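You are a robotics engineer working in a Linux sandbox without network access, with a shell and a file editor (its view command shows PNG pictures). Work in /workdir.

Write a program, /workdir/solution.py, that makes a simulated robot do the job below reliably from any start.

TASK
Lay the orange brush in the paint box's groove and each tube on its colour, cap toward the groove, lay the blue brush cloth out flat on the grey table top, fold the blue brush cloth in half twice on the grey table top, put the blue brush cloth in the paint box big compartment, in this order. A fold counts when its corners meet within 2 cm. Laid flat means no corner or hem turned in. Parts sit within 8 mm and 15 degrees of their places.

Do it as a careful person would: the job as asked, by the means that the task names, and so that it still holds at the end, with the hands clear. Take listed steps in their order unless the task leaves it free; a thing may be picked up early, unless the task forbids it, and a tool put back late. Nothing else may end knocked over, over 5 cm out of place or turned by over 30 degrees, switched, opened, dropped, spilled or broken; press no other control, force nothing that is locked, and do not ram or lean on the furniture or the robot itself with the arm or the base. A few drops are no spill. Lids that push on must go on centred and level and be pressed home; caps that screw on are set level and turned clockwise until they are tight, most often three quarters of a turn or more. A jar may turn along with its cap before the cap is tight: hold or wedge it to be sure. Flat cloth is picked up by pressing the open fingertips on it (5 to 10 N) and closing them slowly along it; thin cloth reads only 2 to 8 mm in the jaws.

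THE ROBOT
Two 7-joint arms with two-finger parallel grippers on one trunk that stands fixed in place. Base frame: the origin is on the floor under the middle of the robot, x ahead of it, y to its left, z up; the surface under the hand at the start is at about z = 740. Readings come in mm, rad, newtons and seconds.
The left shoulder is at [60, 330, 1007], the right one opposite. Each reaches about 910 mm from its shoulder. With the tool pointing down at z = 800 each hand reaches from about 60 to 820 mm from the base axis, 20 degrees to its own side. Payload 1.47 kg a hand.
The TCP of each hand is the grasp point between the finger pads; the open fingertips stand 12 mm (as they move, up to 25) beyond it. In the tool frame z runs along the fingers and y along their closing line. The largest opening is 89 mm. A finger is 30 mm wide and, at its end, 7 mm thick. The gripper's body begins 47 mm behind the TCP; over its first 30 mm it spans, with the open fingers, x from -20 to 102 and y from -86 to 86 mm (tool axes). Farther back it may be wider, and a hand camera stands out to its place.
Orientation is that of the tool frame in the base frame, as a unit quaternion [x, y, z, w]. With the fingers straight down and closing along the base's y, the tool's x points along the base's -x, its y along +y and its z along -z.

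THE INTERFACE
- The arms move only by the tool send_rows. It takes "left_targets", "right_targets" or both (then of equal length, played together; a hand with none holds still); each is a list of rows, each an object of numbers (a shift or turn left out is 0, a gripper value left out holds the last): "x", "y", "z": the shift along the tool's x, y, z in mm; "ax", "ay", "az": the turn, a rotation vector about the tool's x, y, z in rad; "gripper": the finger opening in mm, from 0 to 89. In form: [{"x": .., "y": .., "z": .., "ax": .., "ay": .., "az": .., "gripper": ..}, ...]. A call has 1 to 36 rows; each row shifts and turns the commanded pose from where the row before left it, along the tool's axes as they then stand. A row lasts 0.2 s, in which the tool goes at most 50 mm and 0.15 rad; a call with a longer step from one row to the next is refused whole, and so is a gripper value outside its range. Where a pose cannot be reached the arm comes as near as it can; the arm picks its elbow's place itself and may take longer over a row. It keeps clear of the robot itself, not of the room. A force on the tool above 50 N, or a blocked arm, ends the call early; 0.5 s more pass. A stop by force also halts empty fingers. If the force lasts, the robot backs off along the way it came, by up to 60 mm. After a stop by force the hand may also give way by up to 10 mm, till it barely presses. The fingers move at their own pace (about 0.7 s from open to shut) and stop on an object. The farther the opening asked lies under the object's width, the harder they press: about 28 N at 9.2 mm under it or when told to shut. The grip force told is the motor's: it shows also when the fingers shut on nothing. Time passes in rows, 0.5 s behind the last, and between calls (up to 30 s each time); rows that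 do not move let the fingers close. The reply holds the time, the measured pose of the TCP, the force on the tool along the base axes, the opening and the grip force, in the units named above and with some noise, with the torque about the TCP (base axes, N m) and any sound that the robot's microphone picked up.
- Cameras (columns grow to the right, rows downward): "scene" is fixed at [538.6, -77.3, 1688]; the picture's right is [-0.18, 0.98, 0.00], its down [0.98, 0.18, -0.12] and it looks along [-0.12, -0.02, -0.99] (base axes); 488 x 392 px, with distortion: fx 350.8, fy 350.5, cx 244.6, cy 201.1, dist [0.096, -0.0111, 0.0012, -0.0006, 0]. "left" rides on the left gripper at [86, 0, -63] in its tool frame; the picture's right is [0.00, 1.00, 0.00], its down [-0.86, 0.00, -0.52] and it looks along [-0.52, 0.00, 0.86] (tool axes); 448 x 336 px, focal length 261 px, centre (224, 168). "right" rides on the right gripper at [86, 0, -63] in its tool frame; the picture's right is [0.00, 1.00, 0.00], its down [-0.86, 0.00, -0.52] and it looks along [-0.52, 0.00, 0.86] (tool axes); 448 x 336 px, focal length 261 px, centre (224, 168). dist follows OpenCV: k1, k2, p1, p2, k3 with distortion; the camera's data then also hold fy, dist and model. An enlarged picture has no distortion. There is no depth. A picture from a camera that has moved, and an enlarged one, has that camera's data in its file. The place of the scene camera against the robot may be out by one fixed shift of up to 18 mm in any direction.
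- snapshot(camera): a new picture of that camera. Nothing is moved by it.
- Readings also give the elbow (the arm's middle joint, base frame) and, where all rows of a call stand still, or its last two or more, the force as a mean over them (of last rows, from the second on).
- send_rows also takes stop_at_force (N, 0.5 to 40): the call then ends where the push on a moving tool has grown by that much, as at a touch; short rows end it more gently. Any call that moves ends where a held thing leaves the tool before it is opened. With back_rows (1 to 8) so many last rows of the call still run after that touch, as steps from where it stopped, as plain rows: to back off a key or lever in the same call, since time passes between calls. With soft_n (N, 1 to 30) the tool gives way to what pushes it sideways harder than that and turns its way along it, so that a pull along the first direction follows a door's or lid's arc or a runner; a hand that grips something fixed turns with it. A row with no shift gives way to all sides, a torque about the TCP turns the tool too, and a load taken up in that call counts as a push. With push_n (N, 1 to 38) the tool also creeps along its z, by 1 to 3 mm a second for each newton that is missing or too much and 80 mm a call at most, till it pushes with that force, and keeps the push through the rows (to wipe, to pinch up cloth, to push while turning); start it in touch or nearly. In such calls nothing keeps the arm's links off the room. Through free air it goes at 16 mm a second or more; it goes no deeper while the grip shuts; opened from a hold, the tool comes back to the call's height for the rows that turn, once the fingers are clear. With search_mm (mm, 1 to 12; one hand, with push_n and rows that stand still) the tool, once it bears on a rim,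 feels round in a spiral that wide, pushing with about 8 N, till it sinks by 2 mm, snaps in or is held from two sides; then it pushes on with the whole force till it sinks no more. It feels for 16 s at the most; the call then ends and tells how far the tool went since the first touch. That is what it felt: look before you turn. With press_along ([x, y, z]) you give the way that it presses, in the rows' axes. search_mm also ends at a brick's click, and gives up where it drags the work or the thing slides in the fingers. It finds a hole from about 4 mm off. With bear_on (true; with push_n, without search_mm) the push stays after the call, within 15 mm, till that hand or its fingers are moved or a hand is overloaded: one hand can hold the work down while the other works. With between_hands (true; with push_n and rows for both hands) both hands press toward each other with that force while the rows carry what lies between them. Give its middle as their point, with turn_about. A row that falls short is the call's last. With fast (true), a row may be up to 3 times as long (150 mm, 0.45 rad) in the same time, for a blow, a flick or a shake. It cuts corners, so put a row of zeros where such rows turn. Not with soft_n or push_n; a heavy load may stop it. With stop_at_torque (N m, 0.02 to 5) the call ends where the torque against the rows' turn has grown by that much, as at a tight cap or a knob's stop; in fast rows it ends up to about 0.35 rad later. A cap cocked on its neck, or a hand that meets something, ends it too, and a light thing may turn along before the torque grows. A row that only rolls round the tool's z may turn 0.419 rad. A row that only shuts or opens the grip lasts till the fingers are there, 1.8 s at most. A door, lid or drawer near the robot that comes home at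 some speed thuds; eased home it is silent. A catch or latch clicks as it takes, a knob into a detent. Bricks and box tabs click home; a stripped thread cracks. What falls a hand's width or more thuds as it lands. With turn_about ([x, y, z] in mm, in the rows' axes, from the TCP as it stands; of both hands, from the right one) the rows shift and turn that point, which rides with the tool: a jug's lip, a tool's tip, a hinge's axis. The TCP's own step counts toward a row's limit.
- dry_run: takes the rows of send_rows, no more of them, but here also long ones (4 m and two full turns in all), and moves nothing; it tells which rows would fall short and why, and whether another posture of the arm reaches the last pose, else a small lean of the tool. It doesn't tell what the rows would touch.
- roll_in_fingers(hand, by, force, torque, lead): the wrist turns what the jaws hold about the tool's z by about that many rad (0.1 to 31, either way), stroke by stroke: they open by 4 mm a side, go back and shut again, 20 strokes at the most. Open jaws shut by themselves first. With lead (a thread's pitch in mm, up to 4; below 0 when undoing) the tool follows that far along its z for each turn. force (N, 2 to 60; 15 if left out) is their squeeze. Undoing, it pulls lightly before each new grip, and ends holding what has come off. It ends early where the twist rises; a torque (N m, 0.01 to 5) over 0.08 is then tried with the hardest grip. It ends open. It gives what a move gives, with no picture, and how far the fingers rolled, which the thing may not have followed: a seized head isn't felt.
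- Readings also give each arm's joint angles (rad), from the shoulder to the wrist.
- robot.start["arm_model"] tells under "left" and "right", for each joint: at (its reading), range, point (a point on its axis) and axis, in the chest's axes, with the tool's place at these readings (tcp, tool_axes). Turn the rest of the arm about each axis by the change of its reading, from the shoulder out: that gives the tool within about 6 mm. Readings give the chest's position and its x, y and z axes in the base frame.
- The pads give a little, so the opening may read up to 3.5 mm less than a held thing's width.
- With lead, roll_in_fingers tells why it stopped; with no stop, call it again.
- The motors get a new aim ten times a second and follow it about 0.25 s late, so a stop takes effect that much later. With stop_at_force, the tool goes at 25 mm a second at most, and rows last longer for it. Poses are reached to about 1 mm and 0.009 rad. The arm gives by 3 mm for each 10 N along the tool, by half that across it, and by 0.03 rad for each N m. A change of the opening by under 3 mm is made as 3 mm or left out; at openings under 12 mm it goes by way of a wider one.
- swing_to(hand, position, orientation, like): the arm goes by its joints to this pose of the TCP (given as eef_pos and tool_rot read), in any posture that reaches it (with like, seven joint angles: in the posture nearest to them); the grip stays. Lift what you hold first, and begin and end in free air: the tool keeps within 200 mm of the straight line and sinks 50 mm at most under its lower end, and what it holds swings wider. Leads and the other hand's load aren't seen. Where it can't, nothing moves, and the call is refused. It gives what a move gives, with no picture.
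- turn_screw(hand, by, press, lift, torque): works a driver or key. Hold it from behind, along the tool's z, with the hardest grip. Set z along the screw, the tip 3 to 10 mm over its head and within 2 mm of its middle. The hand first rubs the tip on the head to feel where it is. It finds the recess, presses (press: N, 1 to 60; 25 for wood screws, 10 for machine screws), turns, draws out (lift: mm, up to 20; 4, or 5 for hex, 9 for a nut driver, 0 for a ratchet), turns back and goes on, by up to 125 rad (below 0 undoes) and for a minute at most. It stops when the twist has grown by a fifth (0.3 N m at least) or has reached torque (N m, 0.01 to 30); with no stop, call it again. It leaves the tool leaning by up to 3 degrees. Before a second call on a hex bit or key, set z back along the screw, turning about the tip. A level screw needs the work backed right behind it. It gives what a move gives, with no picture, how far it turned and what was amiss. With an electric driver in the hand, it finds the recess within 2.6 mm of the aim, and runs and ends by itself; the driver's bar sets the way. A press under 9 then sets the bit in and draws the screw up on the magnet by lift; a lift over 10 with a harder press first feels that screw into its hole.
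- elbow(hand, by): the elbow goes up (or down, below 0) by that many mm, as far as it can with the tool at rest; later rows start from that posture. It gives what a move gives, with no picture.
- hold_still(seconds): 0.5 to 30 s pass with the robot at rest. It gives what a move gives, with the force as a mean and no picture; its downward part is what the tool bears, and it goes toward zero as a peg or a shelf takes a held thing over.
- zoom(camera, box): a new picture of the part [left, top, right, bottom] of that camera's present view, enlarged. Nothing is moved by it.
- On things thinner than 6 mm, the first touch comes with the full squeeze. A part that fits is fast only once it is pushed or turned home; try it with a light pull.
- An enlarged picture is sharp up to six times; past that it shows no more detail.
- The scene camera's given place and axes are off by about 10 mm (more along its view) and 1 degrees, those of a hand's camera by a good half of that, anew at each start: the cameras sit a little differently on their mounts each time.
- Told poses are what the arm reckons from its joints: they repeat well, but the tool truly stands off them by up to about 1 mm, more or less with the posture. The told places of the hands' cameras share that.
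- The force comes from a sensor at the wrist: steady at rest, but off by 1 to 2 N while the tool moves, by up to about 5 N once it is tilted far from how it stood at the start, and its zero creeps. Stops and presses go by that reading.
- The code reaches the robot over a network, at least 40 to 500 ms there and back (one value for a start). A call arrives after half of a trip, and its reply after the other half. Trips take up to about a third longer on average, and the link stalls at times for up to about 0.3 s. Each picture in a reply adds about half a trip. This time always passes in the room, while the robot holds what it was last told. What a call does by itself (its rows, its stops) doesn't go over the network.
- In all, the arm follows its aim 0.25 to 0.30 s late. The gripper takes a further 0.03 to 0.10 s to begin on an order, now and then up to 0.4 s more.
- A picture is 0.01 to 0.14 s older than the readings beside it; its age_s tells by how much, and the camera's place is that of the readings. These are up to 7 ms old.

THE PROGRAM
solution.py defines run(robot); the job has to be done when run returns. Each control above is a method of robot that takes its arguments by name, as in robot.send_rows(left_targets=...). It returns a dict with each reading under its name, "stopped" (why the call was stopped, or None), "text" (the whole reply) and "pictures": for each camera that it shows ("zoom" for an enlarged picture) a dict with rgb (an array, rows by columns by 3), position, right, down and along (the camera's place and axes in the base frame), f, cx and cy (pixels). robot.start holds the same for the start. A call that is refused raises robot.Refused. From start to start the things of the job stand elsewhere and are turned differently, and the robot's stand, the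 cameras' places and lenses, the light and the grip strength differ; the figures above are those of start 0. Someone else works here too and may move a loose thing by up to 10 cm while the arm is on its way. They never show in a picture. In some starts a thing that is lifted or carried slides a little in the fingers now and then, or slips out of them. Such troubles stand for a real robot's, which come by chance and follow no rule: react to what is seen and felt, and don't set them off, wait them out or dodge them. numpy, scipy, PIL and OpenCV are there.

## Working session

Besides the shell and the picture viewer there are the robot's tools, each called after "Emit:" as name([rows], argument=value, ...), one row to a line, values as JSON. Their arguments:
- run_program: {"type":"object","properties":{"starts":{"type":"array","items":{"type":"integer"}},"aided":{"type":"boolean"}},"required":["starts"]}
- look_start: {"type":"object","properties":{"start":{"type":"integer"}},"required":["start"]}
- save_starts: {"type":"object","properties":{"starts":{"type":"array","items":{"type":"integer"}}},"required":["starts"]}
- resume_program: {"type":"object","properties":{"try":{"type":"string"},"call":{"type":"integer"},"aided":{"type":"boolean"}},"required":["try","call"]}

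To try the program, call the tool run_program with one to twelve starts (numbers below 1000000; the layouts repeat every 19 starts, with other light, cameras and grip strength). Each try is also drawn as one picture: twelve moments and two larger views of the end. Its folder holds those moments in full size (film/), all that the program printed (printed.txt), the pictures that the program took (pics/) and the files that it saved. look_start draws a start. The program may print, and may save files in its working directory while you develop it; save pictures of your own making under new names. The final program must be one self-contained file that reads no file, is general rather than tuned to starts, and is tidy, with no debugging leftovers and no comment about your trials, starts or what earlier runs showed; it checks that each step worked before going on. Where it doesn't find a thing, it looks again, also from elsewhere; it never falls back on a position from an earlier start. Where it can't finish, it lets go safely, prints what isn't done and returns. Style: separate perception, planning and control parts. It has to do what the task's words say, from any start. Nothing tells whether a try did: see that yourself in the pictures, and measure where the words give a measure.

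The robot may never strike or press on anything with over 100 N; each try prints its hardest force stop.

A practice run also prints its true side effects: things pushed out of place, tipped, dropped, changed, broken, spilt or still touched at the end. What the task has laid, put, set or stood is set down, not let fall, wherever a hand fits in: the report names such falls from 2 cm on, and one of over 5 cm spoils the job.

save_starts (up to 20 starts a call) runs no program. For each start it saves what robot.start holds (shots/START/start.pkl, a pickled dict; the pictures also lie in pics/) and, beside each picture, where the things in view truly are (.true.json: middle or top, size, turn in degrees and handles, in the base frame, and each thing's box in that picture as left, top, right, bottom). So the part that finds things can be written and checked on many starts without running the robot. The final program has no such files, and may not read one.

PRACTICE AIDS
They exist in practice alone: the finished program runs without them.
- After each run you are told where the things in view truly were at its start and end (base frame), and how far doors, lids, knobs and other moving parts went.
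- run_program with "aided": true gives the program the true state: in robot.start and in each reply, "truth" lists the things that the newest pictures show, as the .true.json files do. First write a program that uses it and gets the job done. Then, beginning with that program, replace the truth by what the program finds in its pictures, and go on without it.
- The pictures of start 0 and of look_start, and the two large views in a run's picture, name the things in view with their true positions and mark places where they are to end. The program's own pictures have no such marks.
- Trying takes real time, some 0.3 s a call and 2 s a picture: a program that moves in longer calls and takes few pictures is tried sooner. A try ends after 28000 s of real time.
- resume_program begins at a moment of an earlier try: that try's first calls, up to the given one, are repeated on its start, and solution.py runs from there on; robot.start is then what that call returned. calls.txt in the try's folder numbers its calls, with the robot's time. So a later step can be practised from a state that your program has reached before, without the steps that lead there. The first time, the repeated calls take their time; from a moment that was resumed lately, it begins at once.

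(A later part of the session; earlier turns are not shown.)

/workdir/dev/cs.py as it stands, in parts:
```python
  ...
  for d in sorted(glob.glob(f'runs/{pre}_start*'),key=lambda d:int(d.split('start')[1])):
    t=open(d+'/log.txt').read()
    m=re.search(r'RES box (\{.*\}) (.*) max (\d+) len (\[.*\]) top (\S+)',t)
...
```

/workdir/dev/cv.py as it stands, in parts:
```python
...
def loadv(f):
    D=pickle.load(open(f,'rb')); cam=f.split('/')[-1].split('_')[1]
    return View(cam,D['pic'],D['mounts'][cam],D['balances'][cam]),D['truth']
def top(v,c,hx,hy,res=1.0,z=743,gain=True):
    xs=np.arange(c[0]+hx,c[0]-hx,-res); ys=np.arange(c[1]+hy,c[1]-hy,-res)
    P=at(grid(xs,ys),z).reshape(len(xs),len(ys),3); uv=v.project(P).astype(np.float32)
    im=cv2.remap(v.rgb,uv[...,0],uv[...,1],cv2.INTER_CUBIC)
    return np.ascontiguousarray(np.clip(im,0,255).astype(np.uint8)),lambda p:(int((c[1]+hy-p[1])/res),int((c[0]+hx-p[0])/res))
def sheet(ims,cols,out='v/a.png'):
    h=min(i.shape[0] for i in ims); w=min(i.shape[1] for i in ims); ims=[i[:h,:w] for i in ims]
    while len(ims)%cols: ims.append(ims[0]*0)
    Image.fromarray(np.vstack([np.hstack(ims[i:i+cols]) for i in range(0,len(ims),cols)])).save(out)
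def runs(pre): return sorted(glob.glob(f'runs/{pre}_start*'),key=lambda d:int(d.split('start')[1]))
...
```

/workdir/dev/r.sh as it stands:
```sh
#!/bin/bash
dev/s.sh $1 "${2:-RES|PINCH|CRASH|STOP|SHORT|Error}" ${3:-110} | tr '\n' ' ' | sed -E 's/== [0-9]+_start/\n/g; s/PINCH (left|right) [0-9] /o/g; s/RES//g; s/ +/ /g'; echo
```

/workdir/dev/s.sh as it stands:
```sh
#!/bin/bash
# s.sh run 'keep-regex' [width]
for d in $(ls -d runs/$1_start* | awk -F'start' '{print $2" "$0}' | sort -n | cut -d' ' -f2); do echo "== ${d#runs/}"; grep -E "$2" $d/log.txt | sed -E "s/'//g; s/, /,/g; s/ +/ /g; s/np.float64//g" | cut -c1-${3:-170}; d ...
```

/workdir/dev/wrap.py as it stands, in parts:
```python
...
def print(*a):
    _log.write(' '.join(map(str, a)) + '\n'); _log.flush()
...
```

Emit:
run_program(starts=[304,305,306,307,308,309,310,311,312,313])

```text
start 304: the program ran to its end; ended at 479 s after 191 calls; force stops 0; side effects: none; picture: runs/043_start304/film.png
truly, at the start (base frame, mm): white small tube middle [548.0, 146.0, 754.0], turned -90.0 degrees; yellow small tube middle [444.0, 14.0, 754.0], turned 90.0 degrees; red small tube middle [548.0, 15.0, 754.0], turned 90.0 degrees; green small tube middle [444.0, 146.0, 754.0], turned -90.0 degrees; blue small tube middle [496.0, 14.0, 754.0], turned 90.0 degrees; black small tube middle [496.0, 146.0, 754.0], turned -90.0 degrees; blue brush cloth middle [714.0, 22.0, 747.0], its own corners [[559.0, 201.0, 751.0], [513.0, -79.0, 741.0], [867.0, -151.0, 741.0], [907.0, 149.0, 741.0]], 100% lying open; grey table top top [573.0, -370.0, 740.0], turned 90.0 degrees; paint box big compartment top [512.0, 80.0, 746.0], turned -90.0 degrees; paint box middle [438.0, 80.0, 753.0],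 turned -90.0 degrees; canvas key middle [441.0, 319.0, 759.0], turned -180.0 degrees; canvas key middle [389.0, 319.0, 759.0], turned -180.0 degrees; canvas key middle [493.0, 319.0, 759.0], turned -180.0 degrees; canvas key middle [337.0, 319.0, 759.0], turned -180.0 degrees; key rest middle [415.0, 355.0, 748.0], turned -90.0 degrees; canvas key middle [441.0, 399.0, 759.0], turned -180.0 degrees
truly, at the end (base frame, mm): white small tube middle [324.0, 185.0, 754.0], turned -4.0 degrees; yellow small tube middle [324.0, 143.0, 754.0], turned -3.0 degrees; red small tube middle [322.0, 101.0, 754.0], turned -3.0 degrees; green small tube middle [324.0, 59.0, 754.0], turned 0.0 degrees; blue small tube middle [321.0, 17.0, 754.0], turned 3.0 degrees; black small tube middle [325.0, -24.0, 754.0], turned 5.0 degrees; orange brush middle [397.0, 76.0, 752.0], turned -90.0 degrees; blue brush cloth middle [513.0, 77.0, 751.0], its own corners [[584.0, -3.0, 752.0], [589.0, -9.0, 747.0], [585.0, -6.0, 749.0], [578.0, -13.0, 750.0]], 27% lying open; grey table top top [573.0, -370.0, 740.0], turned 90.0 degrees; paint box big compartment top [512.0, 80.0, 746.0], turned -90.0 degrees; long stretcher bar middle [275.0, 660.0, 757.0], turned 90.0 degrees; canvas key middle [337.0, 399.0, 759.0], turned -180.0 degrees; canvas key middle [389.0, 399.0, 759.0], turned -180.0 degrees; canvas key middle [441.0, 399.0, 759.0], turned -180.0 degrees; canvas key middle [493.0, 399.0, 759.0], turned -180.0 degrees; folded t-shirt middle [385.0, -793.0, 771.0], turned -89.0 degrees

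start 305: the program ran to its end; ended at 528 s after 191 calls; force stops 0; side effects: none; picture: runs/043_start305/film.png
truly, at the start (base frame, mm): white small tube middle [548.0, 246.0, 754.0], turned -90.0 degrees; yellow small tube middle [444.0, 114.0, 754.0], turned 90.0 degrees; red small tube middle [548.0, 114.0, 754.0], turned 90.0 degrees; green small tube middle [444.0, 246.0, 754.0], turned -90.0 degrees; blue small tube middle [496.0, 114.0, 754.0], turned 90.0 degrees; black small tube middle [496.0, 246.0, 754.0], turned -90.0 degrees; orange brush middle [589.0, 180.0, 752.0], turned -90.0 degrees; blue brush cloth middle [754.0, 210.0, 745.0], its own corners [[567.0, 351.0, 741.0], [580.0, 63.0, 752.0], [932.0, 63.0, 741.0], [928.0, 365.0, 741.0]], 100% lying open; grey table top top [572.0, -270.0, 740.0], turned 90.0 degrees; paint box big compartment top [512.0, 180.0, 746.0], turned -90.0 degrees; paint box middle [438.0, 180.0, 753.0], turned -90.0 degrees; canvas key middle [389.0, 419.0, 759.0], turned -180.0 degrees; canvas key middle [441.0, 419.0, 759.0], turned -180.0 degrees; canvas key middle [337.0, 419.0, 759.0], turned -180.0 degrees; canvas key middle [493.0, 419.0, 759.0], turned -180.0 degrees; key rest middle [415.0, 455.0, 748.0], turned -90.0 degrees
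truly, at the end (base frame, mm): white small tube middle [324.0, 286.0, 754.0], turned -4.0 degrees; yellow small tube middle [325.0, 241.0, 754.0], turned -5.0 degrees; red small tube middle [324.0, 200.0, 754.0], turned -3.0 degrees; green small tube middle [324.0, 158.0, 754.0], turned 0.0 degrees; blue small tube middle [322.0, 118.0, 754.0], turned 3.0 degrees; black small tube middle [326.0, 76.0, 754.0], turned 4.0 degrees; orange brush middle [398.0, 176.0, 752.0], turned -90.0 degrees; blue brush cloth middle [519.0, 184.0, 751.0], its own corners [[596.0, 112.0, 752.0], [604.0, 106.0, 747.0], [601.0, 105.0, 748.0], [594.0, 110.0, 751.0]], 26% lying open; grey table top top [572.0, -270.0, 740.0], turned 90.0 degrees; paint box big compartment top [512.0, 180.0, 746.0], turned -90.0 degrees; canvas key middle [337.0, 499.0, 759.0], turned 180.0 degrees; canvas key middle [389.0, 499.0, 759.0], turned 180.0 degrees; canvas key middle [441.0, 499.0, 759.0], turned 180.0 degrees; folded t-shirt middle [385.0, -693.0, 771.0], turned -89.0 degrees; canvas key middle [337.0, 419.0, 759.0], turned -180.0 degrees; canvas key middle [389.0, 419.0, 759.0], turned -180.0 degrees

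start 306: the program ran to its end; ended at 516 s after 194 calls; force stops 0; side effects: none; picture: runs/043_start306/film.png
truly, at the start (base frame, mm): white small tube middle [548.0, 246.0, 754.0], turned -90.0 degrees; yellow small tube middle [444.0, 114.0, 754.0], turned 90.0 degrees; red small tube middle [548.0, 114.0, 754.0], turned 90.0 degrees; green small tube middle [444.0, 246.0, 754.0], turned -90.0 degrees; blue small tube middle [496.0, 114.0, 754.0], turned 90.0 degrees; black small tube middle [496.0, 246.0, 754.0], turned -90.0 degrees; orange brush middle [589.0, 180.0, 752.0], turned -90.0 degrees; blue brush cloth middle [725.0, 129.0, 746.0], its own corners [[531.0, 264.0, 764.0], [553.0, -23.0, 741.0], [915.0, -2.0, 741.0], [882.0, 299.0, 741.0]], 100% lying open; grey table top top [573.0, -270.0, 740.0], turned 90.0 degrees; paint box big compartment top [512.0, 180.0, 746.0], turned -90.0 degrees; paint box middle [438.0, 180.0, 753.0], turned -90.0 degrees; canvas key middle [493.0, 419.0, 759.0], turned -180.0 degrees; canvas key middle [441.0, 419.0, 759.0], turned -180.0 degrees; canvas key middle [389.0, 419.0, 759.0], turned -180.0 degrees; key rest middle [415.0, 455.0, 748.0], turned -90.0 degrees; canvas key middle [493.0, 499.0, 759.0], turned 180.0 degrees
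truly, at the end (base frame, mm): white small tube middle [325.0, 285.0, 754.0], turned -3.0 degrees; yellow small tube middle [324.0, 239.0, 754.0], turned -4.0 degrees; red small tube middle [322.0, 197.0, 754.0], turned -3.0 degrees; green small tube middle [324.0, 158.0, 754.0], turned -1.0 degrees; blue small tube middle [325.0, 117.0, 754.0], turned 4.0 degrees; black small tube middle [327.0, 75.0, 754.0], turned 5.0 degrees; orange brush middle [397.0, 178.0, 752.0], turned -90.0 degrees; blue brush cloth middle [521.0, 180.0, 752.0], its own corners [[608.0, 114.0, 753.0], [606.0, 108.0, 747.0], [606.0, 106.0, 749.0], [605.0, 109.0, 750.0]], 25% lying open; grey table top top [573.0, -270.0, 740.0], turned 90.0 degrees; paint box big compartment top [512.0, 180.0, 746.0], turned -90.0 degrees; canvas key middle [337.0, 499.0, 759.0], turned 180.0 degrees; canvas key middle [389.0, 499.0, 759.0], turned 180.0 degrees; folded t-shirt middle [385.0, -693.0, 771.0], turned -89.0 degrees; canvas key middle [441.0, 499.0, 759.0], turned 180.0 degrees; canvas key middle [337.0, 419.0, 759.0], turned -180.0 degrees; canvas key middle [389.0, 419.0, 759.0], turned -180.0 degrees

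start 307: the program ran to its end; ended at 586 s after 196 calls; force stops 0; side effects: none; picture: runs/043_start307/film.png
truly, at the start (base frame, mm): white small tube middle [548.0, 296.0, 754.0], turned -90.0 degrees; yellow small tube middle [444.0, 164.0, 754.0], turned 90.0 degrees; red small tube middle [548.0, 165.0, 754.0], turned 90.0 degrees; green small tube middle [444.0, 296.0, 754.0], turned -90.0 degrees; blue small tube middle [496.0, 164.0, 754.0], turned 90.0 degrees; black small tube middle [496.0, 296.0, 754.0], turned -90.0 degrees; orange brush middle [589.0, 231.0, 752.0], turned -90.0 degrees; blue brush cloth middle [763.0, 214.0, 745.0], its own corners [[576.0, 348.0, 747.0], [597.0, 60.0, 741.0], [928.0, 82.0, 741.0], [923.0, 381.0, 741.0]], 99% lying open; grey table top top [573.0, -220.0, 740.0], turned 90.0 degrees; paint box big compartment top [512.0, 230.0, 746.0], turned -90.0 degrees; paint box middle [438.0, 230.0, 753.0], turned -90.0 degrees; canvas key middle [441.0, 469.0, 759.0], turned -180.0 degrees; canvas key middle [389.0, 469.0, 759.0], turned -180.0 degrees; canvas key middle [493.0, 469.0, 759.0], turned -180.0 degrees; canvas key middle [337.0, 469.0, 759.0], turned -180.0 degrees; key rest middle [415.0, 505.0, 748.0], turned -90.0 degrees
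truly, at the end (base frame, mm): white small tube middle [326.0, 336.0, 754.0], turned -6.0 degrees; yellow small tube middle [323.0, 292.0, 754.0], turned -6.0 degrees; red small tube middle [321.0, 251.0, 754.0], turned -2.0 degrees; green small tube middle [325.0, 210.0, 754.0], turned -1.0 degrees; blue small tube middle [324.0, 170.0, 754.0], turned 4.0 degrees; black small tube middle [324.0, 128.0, 754.0], turned 4.0 degrees; orange brush middle [397.0, 228.0, 752.0], turned -90.0 degrees; blue brush cloth middle [515.0, 232.0, 752.0], its own corners [[599.0, 163.0, 753.0], [593.0, 150.0, 747.0], [592.0, 151.0, 749.0], [591.0, 159.0, 750.0]], 26% lying open; grey table top top [573.0, -220.0, 740.0], turned 90.0 degrees; paint box big compartment top [512.0, 231.0, 746.0], turned -90.0 degrees; canvas key middle [337.0, 549.0, 759.0], turned -180.0 degrees; canvas key middle [389.0, 549.0, 759.0], turned -180.0 degrees; folded t-shirt middle [385.0, -643.0, 771.0], turned -89.0 degrees; canvas key middle [337.0, 469.0, 759.0], turned -180.0 degrees; canvas key middle [389.0, 469.0, 759.0], turned -180.0 degrees; canvas key middle [441.0, 549.0, 759.0], turned -180.0 degrees

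start 308: the program ran to its end; ended at 580 s after 199 calls; force stops 0; side effects: none; picture: runs/043_start308/film.png
truly, at the start (base frame, mm): white small tube middle [548.0, 246.0, 754.0], turned -90.0 degrees; yellow small tube middle [444.0, 114.0, 754.0], turned 90.0 degrees; red small tube middle [548.0, 114.0, 754.0], turned 90.0 degrees; green small tube middle [444.0, 246.0, 754.0], turned -90.0 degrees; blue small tube middle [496.0, 114.0, 754.0], turned 90.0 degrees; black small tube middle [496.0, 246.0, 754.0], turned -90.0 degrees; blue brush cloth middle [736.0, 174.0, 746.0], its own corners [[572.0, 346.0, 761.0], [543.0, 53.0, 766.0], [896.0, 6.0, 741.0], [926.0, 307.0, 741.0]], 100% lying open; grey table top top [572.0, -270.0, 740.0], turned 90.0 degrees; paint box big compartment top [512.0, 180.0, 746.0], turned -90.0 degrees; canvas key middle [493.0, 419.0, 759.0], turned -180.0 degrees; canvas key middle [441.0, 419.0, 759.0], turned -180.0 degrees; canvas key middle [389.0, 419.0, 759.0], turned -180.0 degrees; canvas key middle [493.0, 499.0, 759.0], turned 180.0 degrees; key rest middle [415.0, 455.0, 748.0], turned -90.0 degrees; canvas key middle [441.0, 499.0, 759.0], turned 180.0 degrees; canvas key middle [337.0, 419.0, 759.0], turned -180.0 degrees
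truly, at the end (base frame, mm): white small tube middle [324.0, 288.0, 754.0], turned -4.0 degrees; yellow small tube middle [326.0, 243.0, 754.0], turned -4.0 degrees; red small tube middle [325.0, 200.0, 754.0], turned -6.0 degrees; green small tube middle [324.0, 159.0, 754.0], turned -1.0 degrees; blue small tube middle [325.0, 119.0, 754.0], turned 2.0 degrees; black small tube middle [324.0, 77.0, 754.0], turned 4.0 degrees; orange brush middle [399.0, 180.0, 752.0], turned -90.0 degrees; blue brush cloth middle [512.0, 182.0, 752.0], its own corners [[592.0, 108.0, 753.0], [589.0, 103.0, 747.0], [589.0, 104.0, 749.0], [588.0, 102.0, 750.0]], 26% lying open; grey table top top [572.0, -270.0, 740.0], turned 90.0 degrees; paint box big compartment top [512.0, 181.0, 746.0], turned -90.0 degrees; canvas key middle [337.0, 499.0, 759.0], turned 180.0 degrees; canvas key middle [389.0, 499.0, 759.0], turned 180.0 degrees; folded t-shirt middle [385.0, -693.0, 771.0], turned -89.0 degrees; canvas key middle [441.0, 499.0, 759.0], turned 180.0 degrees; canvas key middle [337.0, 419.0, 759.0], turned -180.0 degrees; canvas key middle [389.0, 419.0, 759.0], turned -180.0 degrees

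start 309: the program ran to its end; ended at 558 s after 206 calls; force stops 0; side effects: none; picture: runs/043_start309/film.png
truly, at the start (base frame, mm): white small tube middle [548.0, 246.0, 754.0], turned -90.0 degrees; yellow small tube middle [444.0, 114.0, 754.0], turned 90.0 degrees; red small tube middle [548.0, 114.0, 754.0], turned 90.0 degrees; green small tube middle [444.0, 246.0, 754.0], turned -90.0 degrees; blue small tube middle [496.0, 114.0, 754.0], turned 90.0 degrees; black small tube middle [496.0, 246.0, 754.0], turned -90.0 degrees; orange brush middle [589.0, 180.0, 752.0], turned -90.0 degrees; blue brush cloth middle [746.0, 185.0, 745.0], its own corners [[542.0, 306.0, 762.0], [589.0, 16.0, 757.0], [943.0, 65.0, 741.0], [894.0, 364.0, 741.0]], 100% lying open; grey table top top [572.0, -270.0, 740.0], turned 90.0 degrees; paint box big compartment top [512.0, 180.0, 746.0], turned -90.0 degrees; canvas key middle [389.0, 419.0, 759.0], turned -180.0 degrees; canvas key middle [441.0, 419.0, 759.0], turned -180.0 degrees; canvas key middle [337.0, 419.0, 759.0], turned -180.0 degrees; canvas key middle [493.0, 419.0, 759.0], turned -180.0 degrees; paint box middle [438.0, 180.0, 753.0], turned -90.0 degrees; key rest middle [415.0, 455.0, 748.0], turned -90.0 degrees
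truly, at the end (base frame, mm): white small tube middle [326.0, 283.0, 754.0], turned -6.0 degrees; yellow small tube middle [325.0, 240.0, 754.0], turned -3.0 degrees; red small tube middle [321.0, 198.0, 754.0], turned -3.0 degrees; green small tube middle [331.0, 159.0, 754.0], turned 0.0 degrees; blue small tube middle [326.0, 119.0, 754.0], turned 5.0 degrees; black small tube middle [325.0, 73.0, 754.0], turned 3.0 degrees; orange brush middle [400.0, 178.0, 752.0], turned -91.0 degrees; blue brush cloth middle [507.0, 167.0, 752.0], its own corners [[567.0, 75.0, 753.0], [566.0, 71.0, 747.0], [564.0, 77.0, 749.0], [562.0, 71.0, 750.0]], 26% lying open; grey table top top [572.0, -270.0, 740.0], turned 90.0 degrees; paint box big compartment top [512.0, 180.0, 746.0], turned -90.0 degrees; canvas key middle [337.0, 499.0, 759.0], turned 180.0 degrees; canvas key middle [389.0, 499.0, 759.0], turned 180.0 degrees; canvas key middle [441.0, 499.0, 759.0], turned 180.0 degrees; folded t-shirt middle [385.0, -693.0, 771.0], turned -89.0 degrees; canvas key middle [337.0, 419.0, 759.0], turned -180.0 degrees; canvas key middle [389.0, 419.0, 759.0], turned -180.0 degrees

start 310: the program ran to its end; ended at 534 s after 202 calls; force stops 0; side effects: none; picture: runs/043_start310/film.png
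truly, at the start (base frame, mm): white small tube middle [548.0, 246.0, 754.0], turned -90.0 degrees; yellow small tube middle [444.0, 114.0, 754.0], turned 90.0 degrees; red small tube middle [548.0, 114.0, 754.0], turned 90.0 degrees; green small tube middle [444.0, 246.0, 754.0], turned -90.0 degrees; blue small tube middle [496.0, 114.0, 754.0], turned 90.0 degrees; black small tube middle [496.0, 246.0, 754.0], turned -90.0 degrees; blue brush cloth middle [738.0, 120.0, 745.0], its own corners [[575.0, 291.0, 748.0], [542.0, 3.0, 741.0], [900.0, -44.0, 741.0], [925.0, 257.0, 741.0]], 100% lying open; grey table top top [573.0, -270.0, 740.0], turned 90.0 degrees; paint box big compartment top [512.0, 180.0, 746.0], turned -90.0 degrees; canvas key middle [441.0, 419.0, 759.0], turned -180.0 degrees; canvas key middle [389.0, 419.0, 759.0], turned -180.0 degrees; canvas key middle [493.0, 419.0, 759.0], turned -180.0 degrees; canvas key middle [337.0, 419.0, 759.0], turned -180.0 degrees; paint box middle [438.0, 180.0, 753.0], turned -90.0 degrees; key rest middle [415.0, 455.0, 748.0], turned -90.0 degrees; canvas key middle [441.0, 499.0, 759.0], turned 180.0 degrees
truly, at the end (base frame, mm): white small tube middle [326.0, 283.0, 754.0], turned -4.0 degrees; yellow small tube middle [324.0, 241.0, 754.0], turned -4.0 degrees; red small tube middle [323.0, 198.0, 754.0], turned -3.0 degrees; green small tube middle [324.0, 157.0, 754.0], turned -2.0 degrees; blue small tube middle [324.0, 117.0, 754.0], turned 4.0 degrees; black small tube middle [328.0, 73.0, 754.0], turned 5.0 degrees; orange brush middle [399.0, 175.0, 752.0], turned -90.0 degrees; blue brush cloth middle [516.0, 186.0, 752.0], its own corners [[606.0, 122.0, 753.0], [600.0, 114.0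, 747.0], [600.0, 113.0, 749.0], [598.0, 116.0, 750.0]], 26% lying open; grey table top top [573.0, -270.0, 740.0], turned 90.0 degrees; paint box big compartment top [512.0, 180.0, 746.0], turned -90.0 degrees; canvas key middle [337.0, 499.0, 759.0], turned 180.0 degrees; canvas key middle [389.0, 499.0, 759.0], turned 180.0 degrees; canvas key middle [441.0, 499.0, 759.0], turned 180.0 degrees; folded t-shirt middle [385.0, -693.0, 771.0], turned -89.0 degrees; canvas key middle [337.0, 419.0, 759.0], turned -180.0 degrees; canvas key middle [389.0, 419.0, 759.0], turned -180.0 degrees

start 311: the program ran to its end; ended at 537 s after 192 calls; force stops 0; side effects: none; picture: runs/043_start311/film.png
truly, at the start (base frame, mm): white small tube middle [548.0, 246.0, 754.0], turned -90.0 degrees; yellow small tube middle [444.0, 114.0, 754.0], turned 90.0 degrees; red small tube middle [548.0, 114.0, 754.0], turned 90.0 degrees; green small tube middle [444.0, 246.0, 754.0], turned -90.0 degrees; blue small tube middle [496.0, 114.0, 754.0], turned 90.0 degrees; black small tube middle [496.0, 246.0, 754.0], turned -90.0 degrees; orange brush middle [589.0, 180.0, 752.0], turned -90.0 degrees; blue brush cloth middle [762.0, 202.0, 745.0], its own corners [[553.0, 308.0, 766.0], [617.0, 20.0, 754.0], [949.0, 104.0, 762.0], [902.0, 383.0, 741.0]], 98% lying open; grey table top top [572.0, -270.0, 740.0], turned 90.0 degrees; paint box big compartment top [512.0, 180.0, 746.0], turned -90.0 degrees; canvas key middle [441.0, 419.0, 759.0], turned -180.0 degrees; canvas key middle [389.0, 419.0, 759.0], turned -180.0 degrees; canvas key middle [493.0, 419.0, 759.0], turned -180.0 degrees; canvas key middle [337.0, 419.0, 759.0], turned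 -180.0 degrees; paint box middle [438.0, 180.0, 753.0], turned -90.0 degrees; key rest middle [415.0, 455.0, 748.0], turned -90.0 degrees
truly, at the end (base frame, mm): white small tube middle [323.0, 284.0, 754.0], turned -3.0 degrees; yellow small tube middle [325.0, 239.0, 754.0], turned -5.0 degrees; red small tube middle [324.0, 198.0, 754.0], turned -2.0 degrees; green small tube middle [325.0, 157.0, 754.0], turned 0.0 degrees; blue small tube middle [324.0, 116.0, 754.0], turned 5.0 degrees; black small tube middle [326.0, 74.0, 754.0], turned 5.0 degrees; orange brush middle [397.0, 176.0, 752.0], turned -90.0 degrees; blue brush cloth middle [522.0, 173.0, 752.0], its own corners [[605.0, 99.0, 753.0], [601.0, 94.0, 747.0], [600.0, 95.0, 749.0], [600.0, 94.0, 751.0]], 25% lying open; grey table top top [572.0, -270.0, 740.0], turned 90.0 degrees; paint box big compartment top [512.0, 180.0, 746.0], turned -90.0 degrees; canvas key middle [337.0, 499.0, 759.0], turned 180.0 degrees; canvas key middle [389.0, 499.0, 759.0], turned 180.0 degrees; canvas key middle [441.0, 499.0, 759.0], turned 180.0 degrees; folded t-shirt middle [385.0, -693.0, 771.0], turned -89.0 degrees; canvas key middle [337.0, 419.0, 759.0], turned -180.0 degrees; canvas key middle [389.0, 419.0, 759.0], turned -180.0 degrees

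start 312: the program ran to its end; ended at 483 s after 187 calls; force stops 0; side effects: none; picture: runs/043_start312/film.png
truly, at the start (base frame, mm): white small tube middle [548.0, 296.0, 754.0], turned -90.0 degrees; yellow small tube middle [444.0, 164.0, 754.0], turned 90.0 degrees; red small tube middle [548.0, 165.0, 754.0], turned 90.0 degrees; green small tube middle [444.0, 296.0, 754.0], turned -90.0 degrees; blue small tube middle [496.0, 164.0, 754.0], turned 90.0 degrees; black small tube middle [496.0, 296.0, 754.0], turned -90.0 degrees; orange brush middle [589.0, 231.0, 752.0], turned -90.0 degrees; blue brush cloth middle [721.0, 164.0, 746.0], its own corners [[532.0, 304.0, 771.0], [544.0, 17.0, 741.0], [907.0, 26.0, 741.0], [884.0, 328.0, 741.0]], 100% lying open; grey table top top [573.0, -220.0, 740.0], turned 90.0 degrees; paint box big compartment top [512.0, 230.0, 746.0], turned -90.0 degrees; paint box middle [438.0, 230.0, 753.0], turned -90.0 degrees; canvas key middle [389.0, 469.0, 759.0], turned -180.0 degrees; canvas key middle [337.0, 469.0, 759.0], turned -180.0 degrees; canvas key middle [441.0, 469.0, 759.0], turned -180.0 degrees; canvas key middle [493.0, 469.0, 759.0], turned -180.0 degrees; key rest middle [415.0, 505.0, 748.0], turned -90.0 degrees
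truly, at the end (base frame, mm): white small tube middle [325.0, 335.0, 754.0], turned -5.0 degrees; yellow small tube middle [323.0, 292.0, 754.0], turned -4.0 degrees; red small tube middle [326.0, 251.0, 754.0], turned -3.0 degrees; green small tube middle [325.0, 208.0, 754.0], turned -1.0 degrees; blue small tube middle [326.0, 166.0, 754.0], turned 3.0 degrees; black small tube middle [324.0, 125.0, 754.0], turned 3.0 degrees; orange brush middle [398.0, 229.0, 752.0], turned -90.0 degrees; blue brush cloth middle [516.0, 227.0, 751.0], its own corners [[597.0, 156.0, 752.0], [593.0, 148.0, 747.0], [589.0, 148.0, 749.0], [590.0, 141.0, 750.0]], 27% lying open; grey table top top [573.0, -220.0, 740.0], turned 90.0 degrees; paint box big compartment top [512.0, 230.0, 746.0], turned -90.0 degrees; canvas key middle [337.0, 549.0, 759.0], turned -180.0 degrees; canvas key middle [389.0, 549.0, 759.0], turned -180.0 degrees; folded t-shirt middle [385.0, -643.0, 771.0], turned -89.0 degrees; canvas key middle [337.0, 469.0, 759.0], turned -180.0 degrees; canvas key middle [389.0, 469.0, 759.0], turned -180.0 degrees; canvas key middle [441.0, 549.0, 759.0], turned -180.0 degrees

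start 313: the program ran to its end; ended at 485 s after 192 calls; force stops 0; side effects: none; picture: runs/043_start313/film.png
truly, at the start (base frame, mm): white small tube middle [548.0, 246.0, 754.0], turned -90.0 degrees; yellow small tube middle [444.0, 114.0, 754.0], turned 90.0 degrees; red small tube middle [548.0, 115.0, 754.0], turned 90.0 degrees; green small tube middle [444.0, 246.0, 754.0], turned -90.0 degrees; blue small tube middle [496.0, 114.0, 754.0], turned 90.0 degrees; black small tube middle [496.0, 246.0, 754.0], turned -90.0 degrees; blue brush cloth middle [726.0, 151.0, 746.0], its own corners [[528.0, 278.0, 756.0], [560.0, -6.0, 741.0], [920.0, 25.0, 741.0], [879.0, 325.0, 741.0]], 100% lying open; grey table top top [573.0, -270.0, 740.0], turned 90.0 degrees; paint box big compartment top [512.0, 180.0, 746.0], turned -90.0 degrees; canvas key middle [493.0, 419.0, 759.0], turned -180.0 degrees; canvas key middle [441.0, 419.0, 759.0], turned -180.0 degrees; canvas key middle [389.0, 419.0, 759.0], turned -180.0 degrees; canvas key middle [493.0, 499.0, 759.0], turned -180.0 degrees; canvas key middle [441.0, 499.0, 759.0], turned -180.0 degrees; key rest middle [415.0, 455.0, 748.0], turned -90.0 degrees; canvas key middle [389.0, 499.0, 759.0], turned -180.0 degrees
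truly, at the end (base frame, mm): white small tube middle [326.0, 284.0, 754.0], turned -6.0 degrees; yellow small tube middle [325.0, 242.0, 754.0], turned -3.0 degrees; red small tube middle [325.0, 198.0, 754.0], turned -5.0 degrees; green small tube middle [325.0, 159.0, 754.0], turned 0.0 degrees; blue small tube middle [325.0, 120.0, 754.0], turned 4.0 degrees; black small tube middle [323.0, 76.0, 754.0], turned 4.0 degrees; orange brush middle [401.0, 180.0, 752.0], turned -91.0 degrees; blue brush cloth middle [510.0, 161.0, 752.0], its own corners [[563.0, 70.0, 753.0], [574.0, 66.0, 747.0], [571.0, 67.0, 749.0], [566.0, 65.0, 750.0]], 27% lying open; grey table top top [573.0, -270.0, 740.0], turned 90.0 degrees; paint box big compartment top [512.0, 181.0, 746.0], turned -90.0 degrees; canvas key middle [337.0, 499.0, 759.0], turned -180.0 degrees; canvas key middle [389.0, 499.0, 759.0], turned -180.0 degrees; canvas key middle [441.0, 499.0, 759.0], turned -180.0 degrees; folded t-shirt middle [385.0, -693.0, 771.0], turned -89.0 degrees; canvas key middle [337.0, 419.0, 759.0], turned -180.0 degrees; canvas key middle [389.0, 419.0, 759.0], turned -180.0 degrees
```

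```bash
cd /workdir; dev/r.sh 043 'NOTE|CRASH|Error|Stopped|Done|STOP|SHORT|PINCH' 90; cat dev/cv.py; ls runs/043_start304 | head -80 | tr '\n' ' '; cat runs/043_start304/printed.txt | tail -5
```

```text
304 NOTE not still there left o2.4 o2.4 NOTE not still there right o6.0 NOTE not still there right o3.6 Done. 
305 NOTE not still there left STOP stopped in row 6 (left hand): the force on the tool changed by as much as was asked; o2.9 o2.4 o6.5 o4.0 Done. 
306 NOTE not still there right o2.4 o2.4 NOTE not still there right o6.4 o8.0 Done. 
307 NOTE not still there left STOP stopped in row 6 (left hand): the force on the tool changed by as much as was asked; o2.3 o2.3 NOTE not still there right o5.9 o4.0 Done. 
308 NOTE not still there left o2.4 o2.4 NOTE not still there right o6.4 o4.4 Done. 
309 NOTE not still there right STOP stopped in row 6 (left hand): the force on the tool changed by as much as was asked; STOP stopped in row 11 (left hand): the held thing left the tool; the commanded pose is n STOP stopped in row 12 (left hand): the held thing left the tool; the commanded pose is n o2.8 o2.5 NOTE not still there right o6.4 o4.5 Done. 
310 NOTE not still there left STOP stopped in row 5 (left hand): the held thing left the tool; the commanded pose is no o2.8 o2.8 NOTE not still there right o6.0 o4.0 Done. 
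311 NOTE not still there left o2.4 o2.4 NOTE not still there right o6.0 o9.3 Done. 
312 o2.4 o2.4 NOTE not still there right o10.4 o3.6 Done. 
313 NOTE not still there right STOP stopped in row 6 (left hand): the force on the tool changed by as much as was asked; o2.4 o2.4 NOTE not still there right o6.5 o4.8 Done. 
import sys,glob,pickle
exec(''.join(open(f).read() for f in sorted(glob.glob('src/[a-e]_*.py'))))
from PIL import Image
def loadv(f):
    D=pickle.load(open(f,'rb')); cam=f.split('/')[-1].split('_')[1]
    return View(cam,D['pic'],D['mounts'][cam],D['balances'][cam]),D['truth']
def top(v,c,hx,hy,res=1.0,z=743,gain=True):
    xs=np.arange(c[0]+hx,c[0]-hx,-res); ys=np.arange(c[1]+hy,c[1]-hy,-res)
    P=at(grid(xs,ys),z).reshape(len(xs),len(ys),3); uv=v.project(P).astype(np.float32)
    im=cv2.remap(v.rgb,uv[...,0],uv[...,1],cv2.INTER_CUBIC)
    return np.ascontiguousarray(np.clip(im,0,255).astype(np.uint8)),lambda p:(int((c[1]+hy-p[1])/res),int((c[0]+hx-p[0])/res))
def sheet(ims,cols,out='v/a.png'):
    h=min(i.shape[0] for i in ims); w=min(i.shape[1] for i in ims); ims=[i[:h,:w] for i in ims]
    while len(ims)%cols: ims.append(ims[0]*0)
    Image.fromarray(np.vstack([np.hstack(ims[i:i+cols]) for i in range(0,len(ims),cols)])).save(out)
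def runs(pre): return sorted(glob.glob(f'runs/{pre}_start*'),key=lambda d:int(d.split('start')[1]))
if __name__=='__main__':
    # cv.py run glob index cols hx hy res
    pre,g,k,cols,hx,hy,res=sys.argv[1:8]; ims=[]
    for d in runs(pre):
        fs=sorted(glob.glob(d+'/p*_'+g+'.pkl'))
        try: f=fs[int(k)]
        except IndexError: continue
        v,T=loadv(f); t=[x for x in T or [] if x['name']=='blue brush cloth']; c=find_cloth(v,v.position[:2],400)
        if c is None: continue
        im,px=top(v,c.centre,int(hx),int(hy),float(res))
        for p in c.corners: cv2.circle(im,px(p),2,(255,0,255),-1)
        for i,p in enumerate(t[0]['own_corners'] if t else []): cv2.circle(im,px(p),2,[(255,0,0),(0,160,0),(255,255,0),(0,0,0)][i],-1)
        cv2.putText(im,d.split('start')[1],(3,12),0,0.45,(255,0,255)); ims.append(im)
    sheet(ims,int(cols))
calls.txt film film.png log.txt p002_scene_search_box-survey.pkl p004_right_approach_box-survey.pkl p006_right_approach_box-survey.pkl p008_right_survey.pkl p011_left_approach_box-survey.pkl p013_left_survey.pkl p015_left_survey.pkl p017_left_survey.pkl p019_left_see_cloth-uncover.pkl p021_left_reach_cloth-slide_cloth-uncover.pkl p024_left_see_cloth-reach_cloth-slide_cloth.pkl p034_left_see_cloth-uncover.pkl p036_left_see_box-see_layout-stow_parts.pkl p038_left_transfer-stow_parts.pkl p048_left_see_box-see_layout-stow_parts.pkl p050_left_transfer-stow_parts.pkl p060_left_see_box-see_layout-stow_parts.pkl p062_left_transfer-stow_parts.pkl p072_left_see_box-see_layout-stow_parts.pkl p074_left_transfer-stow_parts.pkl p084_left_see_box-see_layout-stow_parts.pkl p086_left_transfer-stow_parts.pkl p096_left_see_box-see_layout-stow_parts.pkl p098_left_transfer-stow_parts.pkl p108_left_see_box-see_layout-stow_parts.pkl p110_left_transfer-stow_parts.pkl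 p120_left_see_box-see_layout-stow_parts.pkl p122_left_see_cloth-lay_flat.pkl p124_left_reach_cloth-slide_cloth-lay_flat.pkl p125_right_reach_cloth-slide_cloth-lay_flat.pkl p134_right_see_cloth-lay_flat.pkl p139_left_reach_cloth-handle_cloth-fold.pkl p140_right_reach_cloth-handle_cloth-fold.pkl p153_right_see_cloth-fold.pkl p155_right_reach_cloth-handle_cloth-fold.pkl p157_right_see_cloth-reach_cloth-handle_cloth.pkl p167_right_see_cloth-fold.pkl p170_left_see_box-put_in_box.pkl p173_right_reach_cloth-handle_cloth-put_in_box.pkl p175_right_see_cloth-reach_cloth-handle_cloth.pkl p188_left_see_box-see_layout-put_in_box.pkl p190_left_see_cloth-put_in_box.pkl pics printed.txt solution.py 
```

```bash
cd /workdir && cat > dev/end.py <<'EOF'
# end.py run: top views of the box at the end
import sys; pre=sys.argv[1]; sys.argv=['x']
exec(open('dev/cv.py').read().replace("__main__","no"))
import re
ims=[]
for d in runs(pre):
    fs=sorted(glob.glob(d+'/p*_left_see_*.pkl')); fs=[f for f in fs if 'see_box' in f]
    if not fs: continue
    v,T=loadv(fs[-1]); m=re.findall(r'LAYOUT \[ *([\d.]+) +([\d.]+)',open(d+'/log.txt').read())
    if not m: continue
    im,px=top(v,np.array(m[-1],float),195,150,1.0,z=755); cv2.putText(im,d.split('start')[1],(3,12),0,0.45,(255,0,255)); ims.append(im)
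sheet(ims,5 if len(ims)<=10 else 6)
EOF
python dev/end.py 043; cp v/a.png v/b.png; python dev/cv.py 043 'right_see_cloth-lay_flat*' -1 5 210 180 1.3
```

```text
(no output)
```

View /workdir/v/b.png

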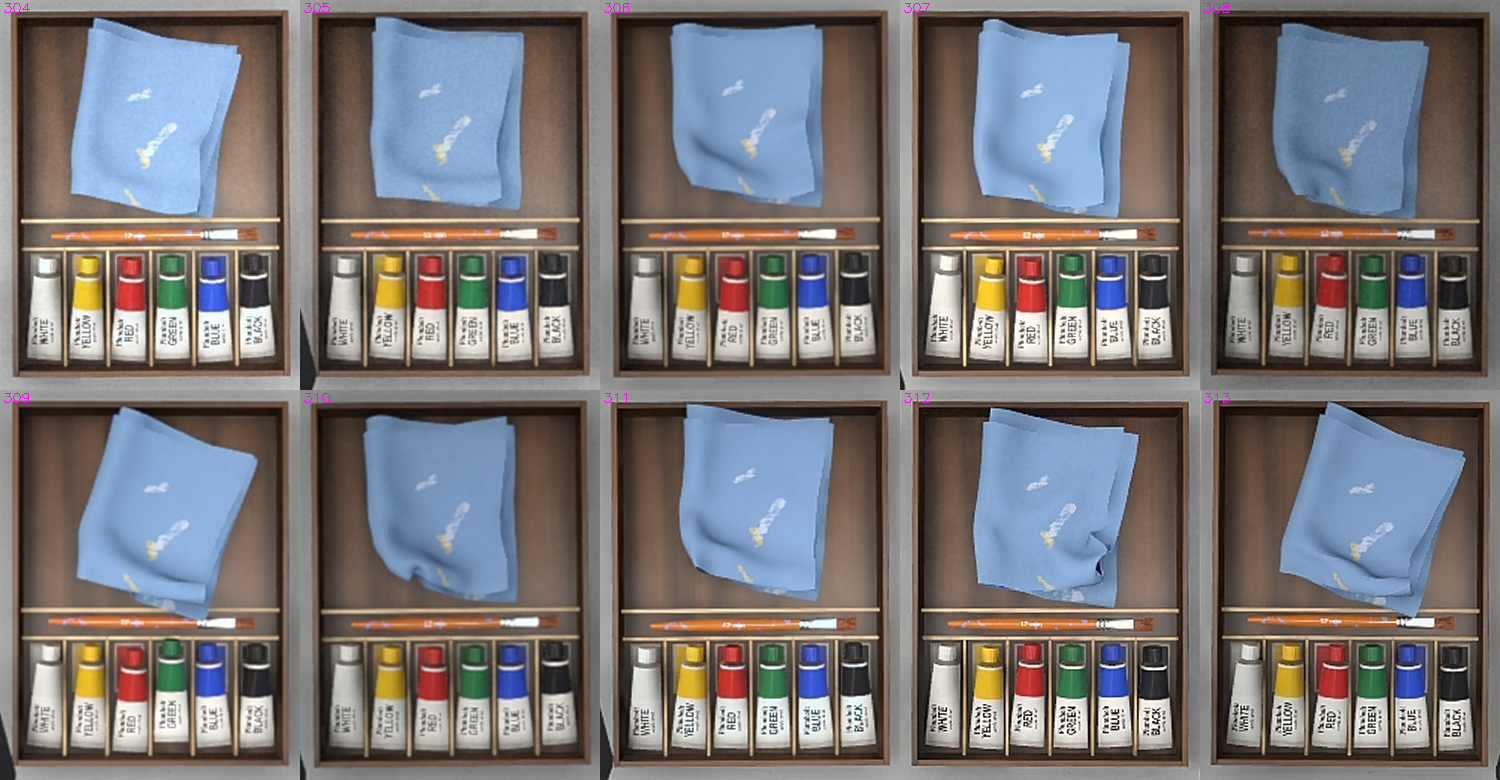

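View /workdir/v/a.png

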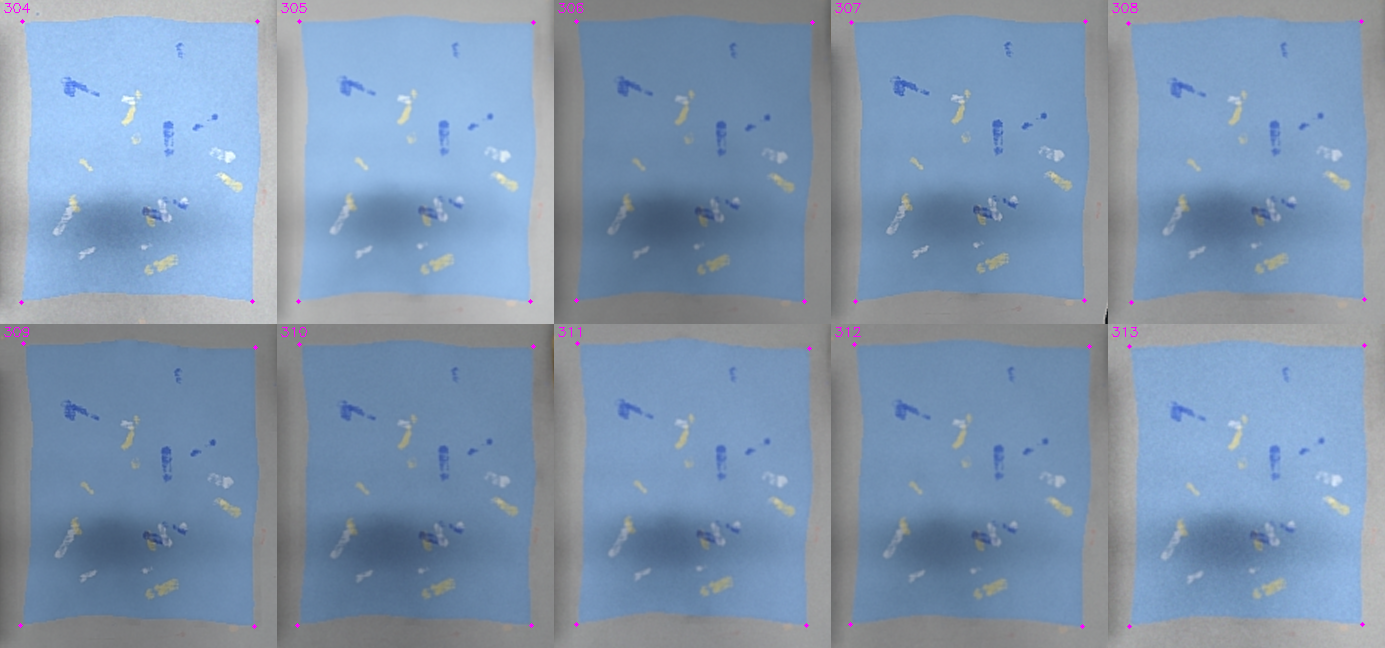

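```bash
cd /workdir && python dev/cv.py 043 'right_see_cloth-fold' 1 5 115 105 0.7; cp v/a.png v/b.png; python dev/cv.py 043 'right_see_cloth-fold' 0 5 115 175 1.2
```

```text
(no output)
```

View /workdir/v/b.png

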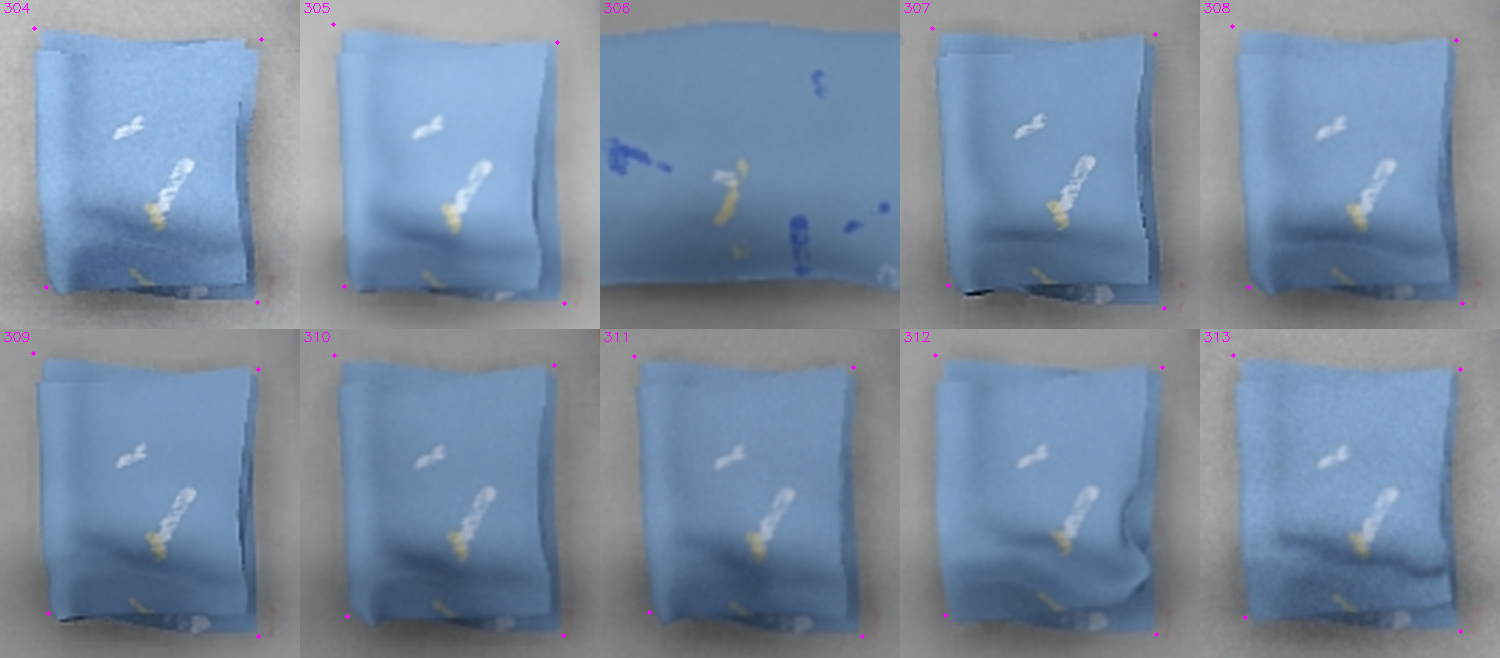

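View /workdir/v/a.png

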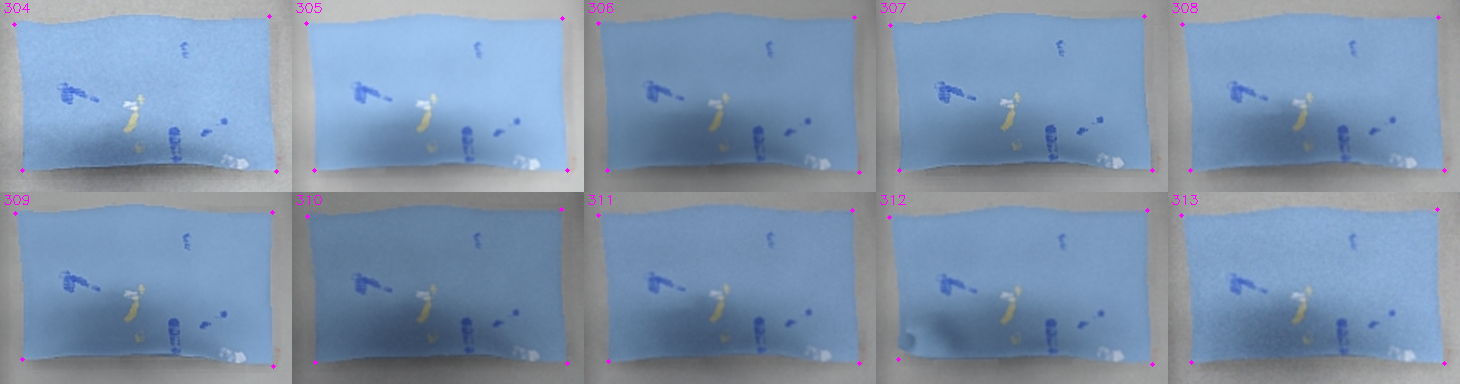

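```bash
cd /workdir && python - <<'EOF'
import sys; sys.argv=['x']
exec(open('dev/cv.py').read().replace("__main__","no"))
ims=[]
for d in ('runs/043_start312','runs/043_start311'):
    fs=sorted(glob.glob(d+'/p*_right_*.pkl')); fs=[f for f in fs if 'fold' in f][1:4]
    print(fs)
    for f in fs:
        v,_=loadv(f); im=np.clip(v.rgb,0,255).astype(np.uint8); ims.append(im)
sheet(ims,3)
EOF
grep -A14 'reach_cloth-handle_cloth-fold' runs/043_start312/log.txt | sed -n 1,22p | cut -c1-220
```

```text
['runs/043_start312/p155_right_see_cloth-fold.pkl', 'runs/043_start312/p157_right_reach_cloth-handle_cloth-fold.pkl', 'runs/043_start312/p169_right_see_cloth-fold.pkl']
['runs/043_start311/p158_right_see_cloth-fold.pkl', 'runs/043_start311/p160_right_reach_cloth-handle_cloth-fold.pkl', 'runs/043_start311/p172_right_see_cloth-fold.pkl']
[140] PIC left reach_cloth-handle_cloth-fold
[141] PIC right reach_cloth-handle_cloth-fold
[142] t=366.2 move/pinch/handle_cloth l [463.5, 22.2, 801.1] F=[0.6, -0.3, -0.3] o=47.6 j=[0.  0.5 0.7] r [461.6, -233.6, 800.6] F=[-0.9, 0.2, 0.1] o=48.0 j=[0.2 0.1 0. ]
[143] t=367.5 move/pinch/handle_cloth l [463.0, 22.4, 769.6] F=[0.3, -0.1, -0.3] o=47.6 j=[0.1 0.5 0.6] r [461.9, -233.4, 770.2] F=[-0.7, 0.1, 0.0] o=48.0 j=[0.2 0.2 0. ]
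[144] t=369.7 grip/pinch/handle_cloth l [463.4, 21.8, 764.6] F=[-0.8, 1.5, 7.7] o=48.4 j=[0.1 0.5 0.6] r [462.6, -233.4, 764.8] F=[-1.9, -0.9, 8.5] o=45.6 j=[0.2 0.2 0. ]
[145] t=373.0 pinch/handle_cloth/fold l [464.5, 21.5, 766.5] F=[0.1, -0.2, 6.6] o=2.4 j=[0.1 0.5 0.6] r [463.1, -233.2, 766.2] F=[-0.3, 0.0, 7.3] o=2.4 j=[0.2 0.2 0. ]
[146] t=374.1 move/pinch/handle_cloth l [463.2, 22.5, 776.8] F=[0.6, -0.7, -0.2] o=2.4 j=[0.1 0.5 0.6] r [461.9, -233.5, 777.8] F=[-0.5, 0.7, -0.1] o=2.4 j=[0.2 0.2 0. ]
PINCH left 0 2.4
PINCH right 0 2.4
[147] t=380.1 move/handle/handle_cloth l [675.8, 17.8, 945.0] F=[0.6, -0.5, -0.6] o=2.4 j=[0.2 0.9 0.5] r [674.4, -238.8, 944.0] F=[-0.5, 0.7, 0.3] o=2.4 j=[ 0.2  0.5 -0. ]
[148] t=387.0 move/handle/handle_cloth l [401.0, 24.2, 775.3] F=[0.5, -0.5, -0.7] o=2.4 j=[ 1.3  0.3 -0.5] r [400.1, -232.8, 773.5] F=[-0.5, -0.5, 0.1] o=2.4 j=[ 1.7  0.3 -1. ]
[149] t=390.3 move/handle/handle_cloth l [373.7, 24.0, 872.2] F=[0.1, 0.0, -0.5] o=45.2 j=[ 1.   0.  -0.3] r [371.8, -232.3, 870.1] F=[-0.8, 0.0, 0.1] o=44.4 j=[ 2.3  0.7 -2.1]
[150] t=394.0 move/travel/rest l [330.6, 559.8, 1001.8] F=[0.6, -0.1, -0.5] o=88.8 j=[ 0.5 -0.8 -0.9]
[151] t=398.2 move/travel/look_down r [453.9, -104.8, 1160.1] F=[-0.6, -1.0, 0.2] o=88.8 j=[ 2.7  0.7 -2.4]
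[152] t=400.0 move/go/rise r [453.7, -104.9, 1160.0] F=[-0.4, -0.1, 0.5] o=88.8 j=[ 2.4  0.1 -2. ]
[153] SWING swing_to right ['travel', 'look_down', 'see_cloth', 'fold'] [0.565, -0.419, 0.079, 2.073, -0.33, 1.059, 0.744] None
--
[157] PIC right reach_cloth-handle_cloth-fold
NOTE not still there right
[158] t=410.4 move/travel/look_down r [438.1, -105.2, 1161.1] F=[-0.6, -0.7, 0.3] o=88.8 j=[ 0.6 -0.5  0.1]
[159] PIC right see_cloth-reach_cloth-handle_cloth
CLOTH [[395, 42], [389, -261], [572, -256], [564, 54]] len [304.  182.9 310.5 169. ] gaps [9.2 5.3 2.6 0.9] area 0.49 True
```

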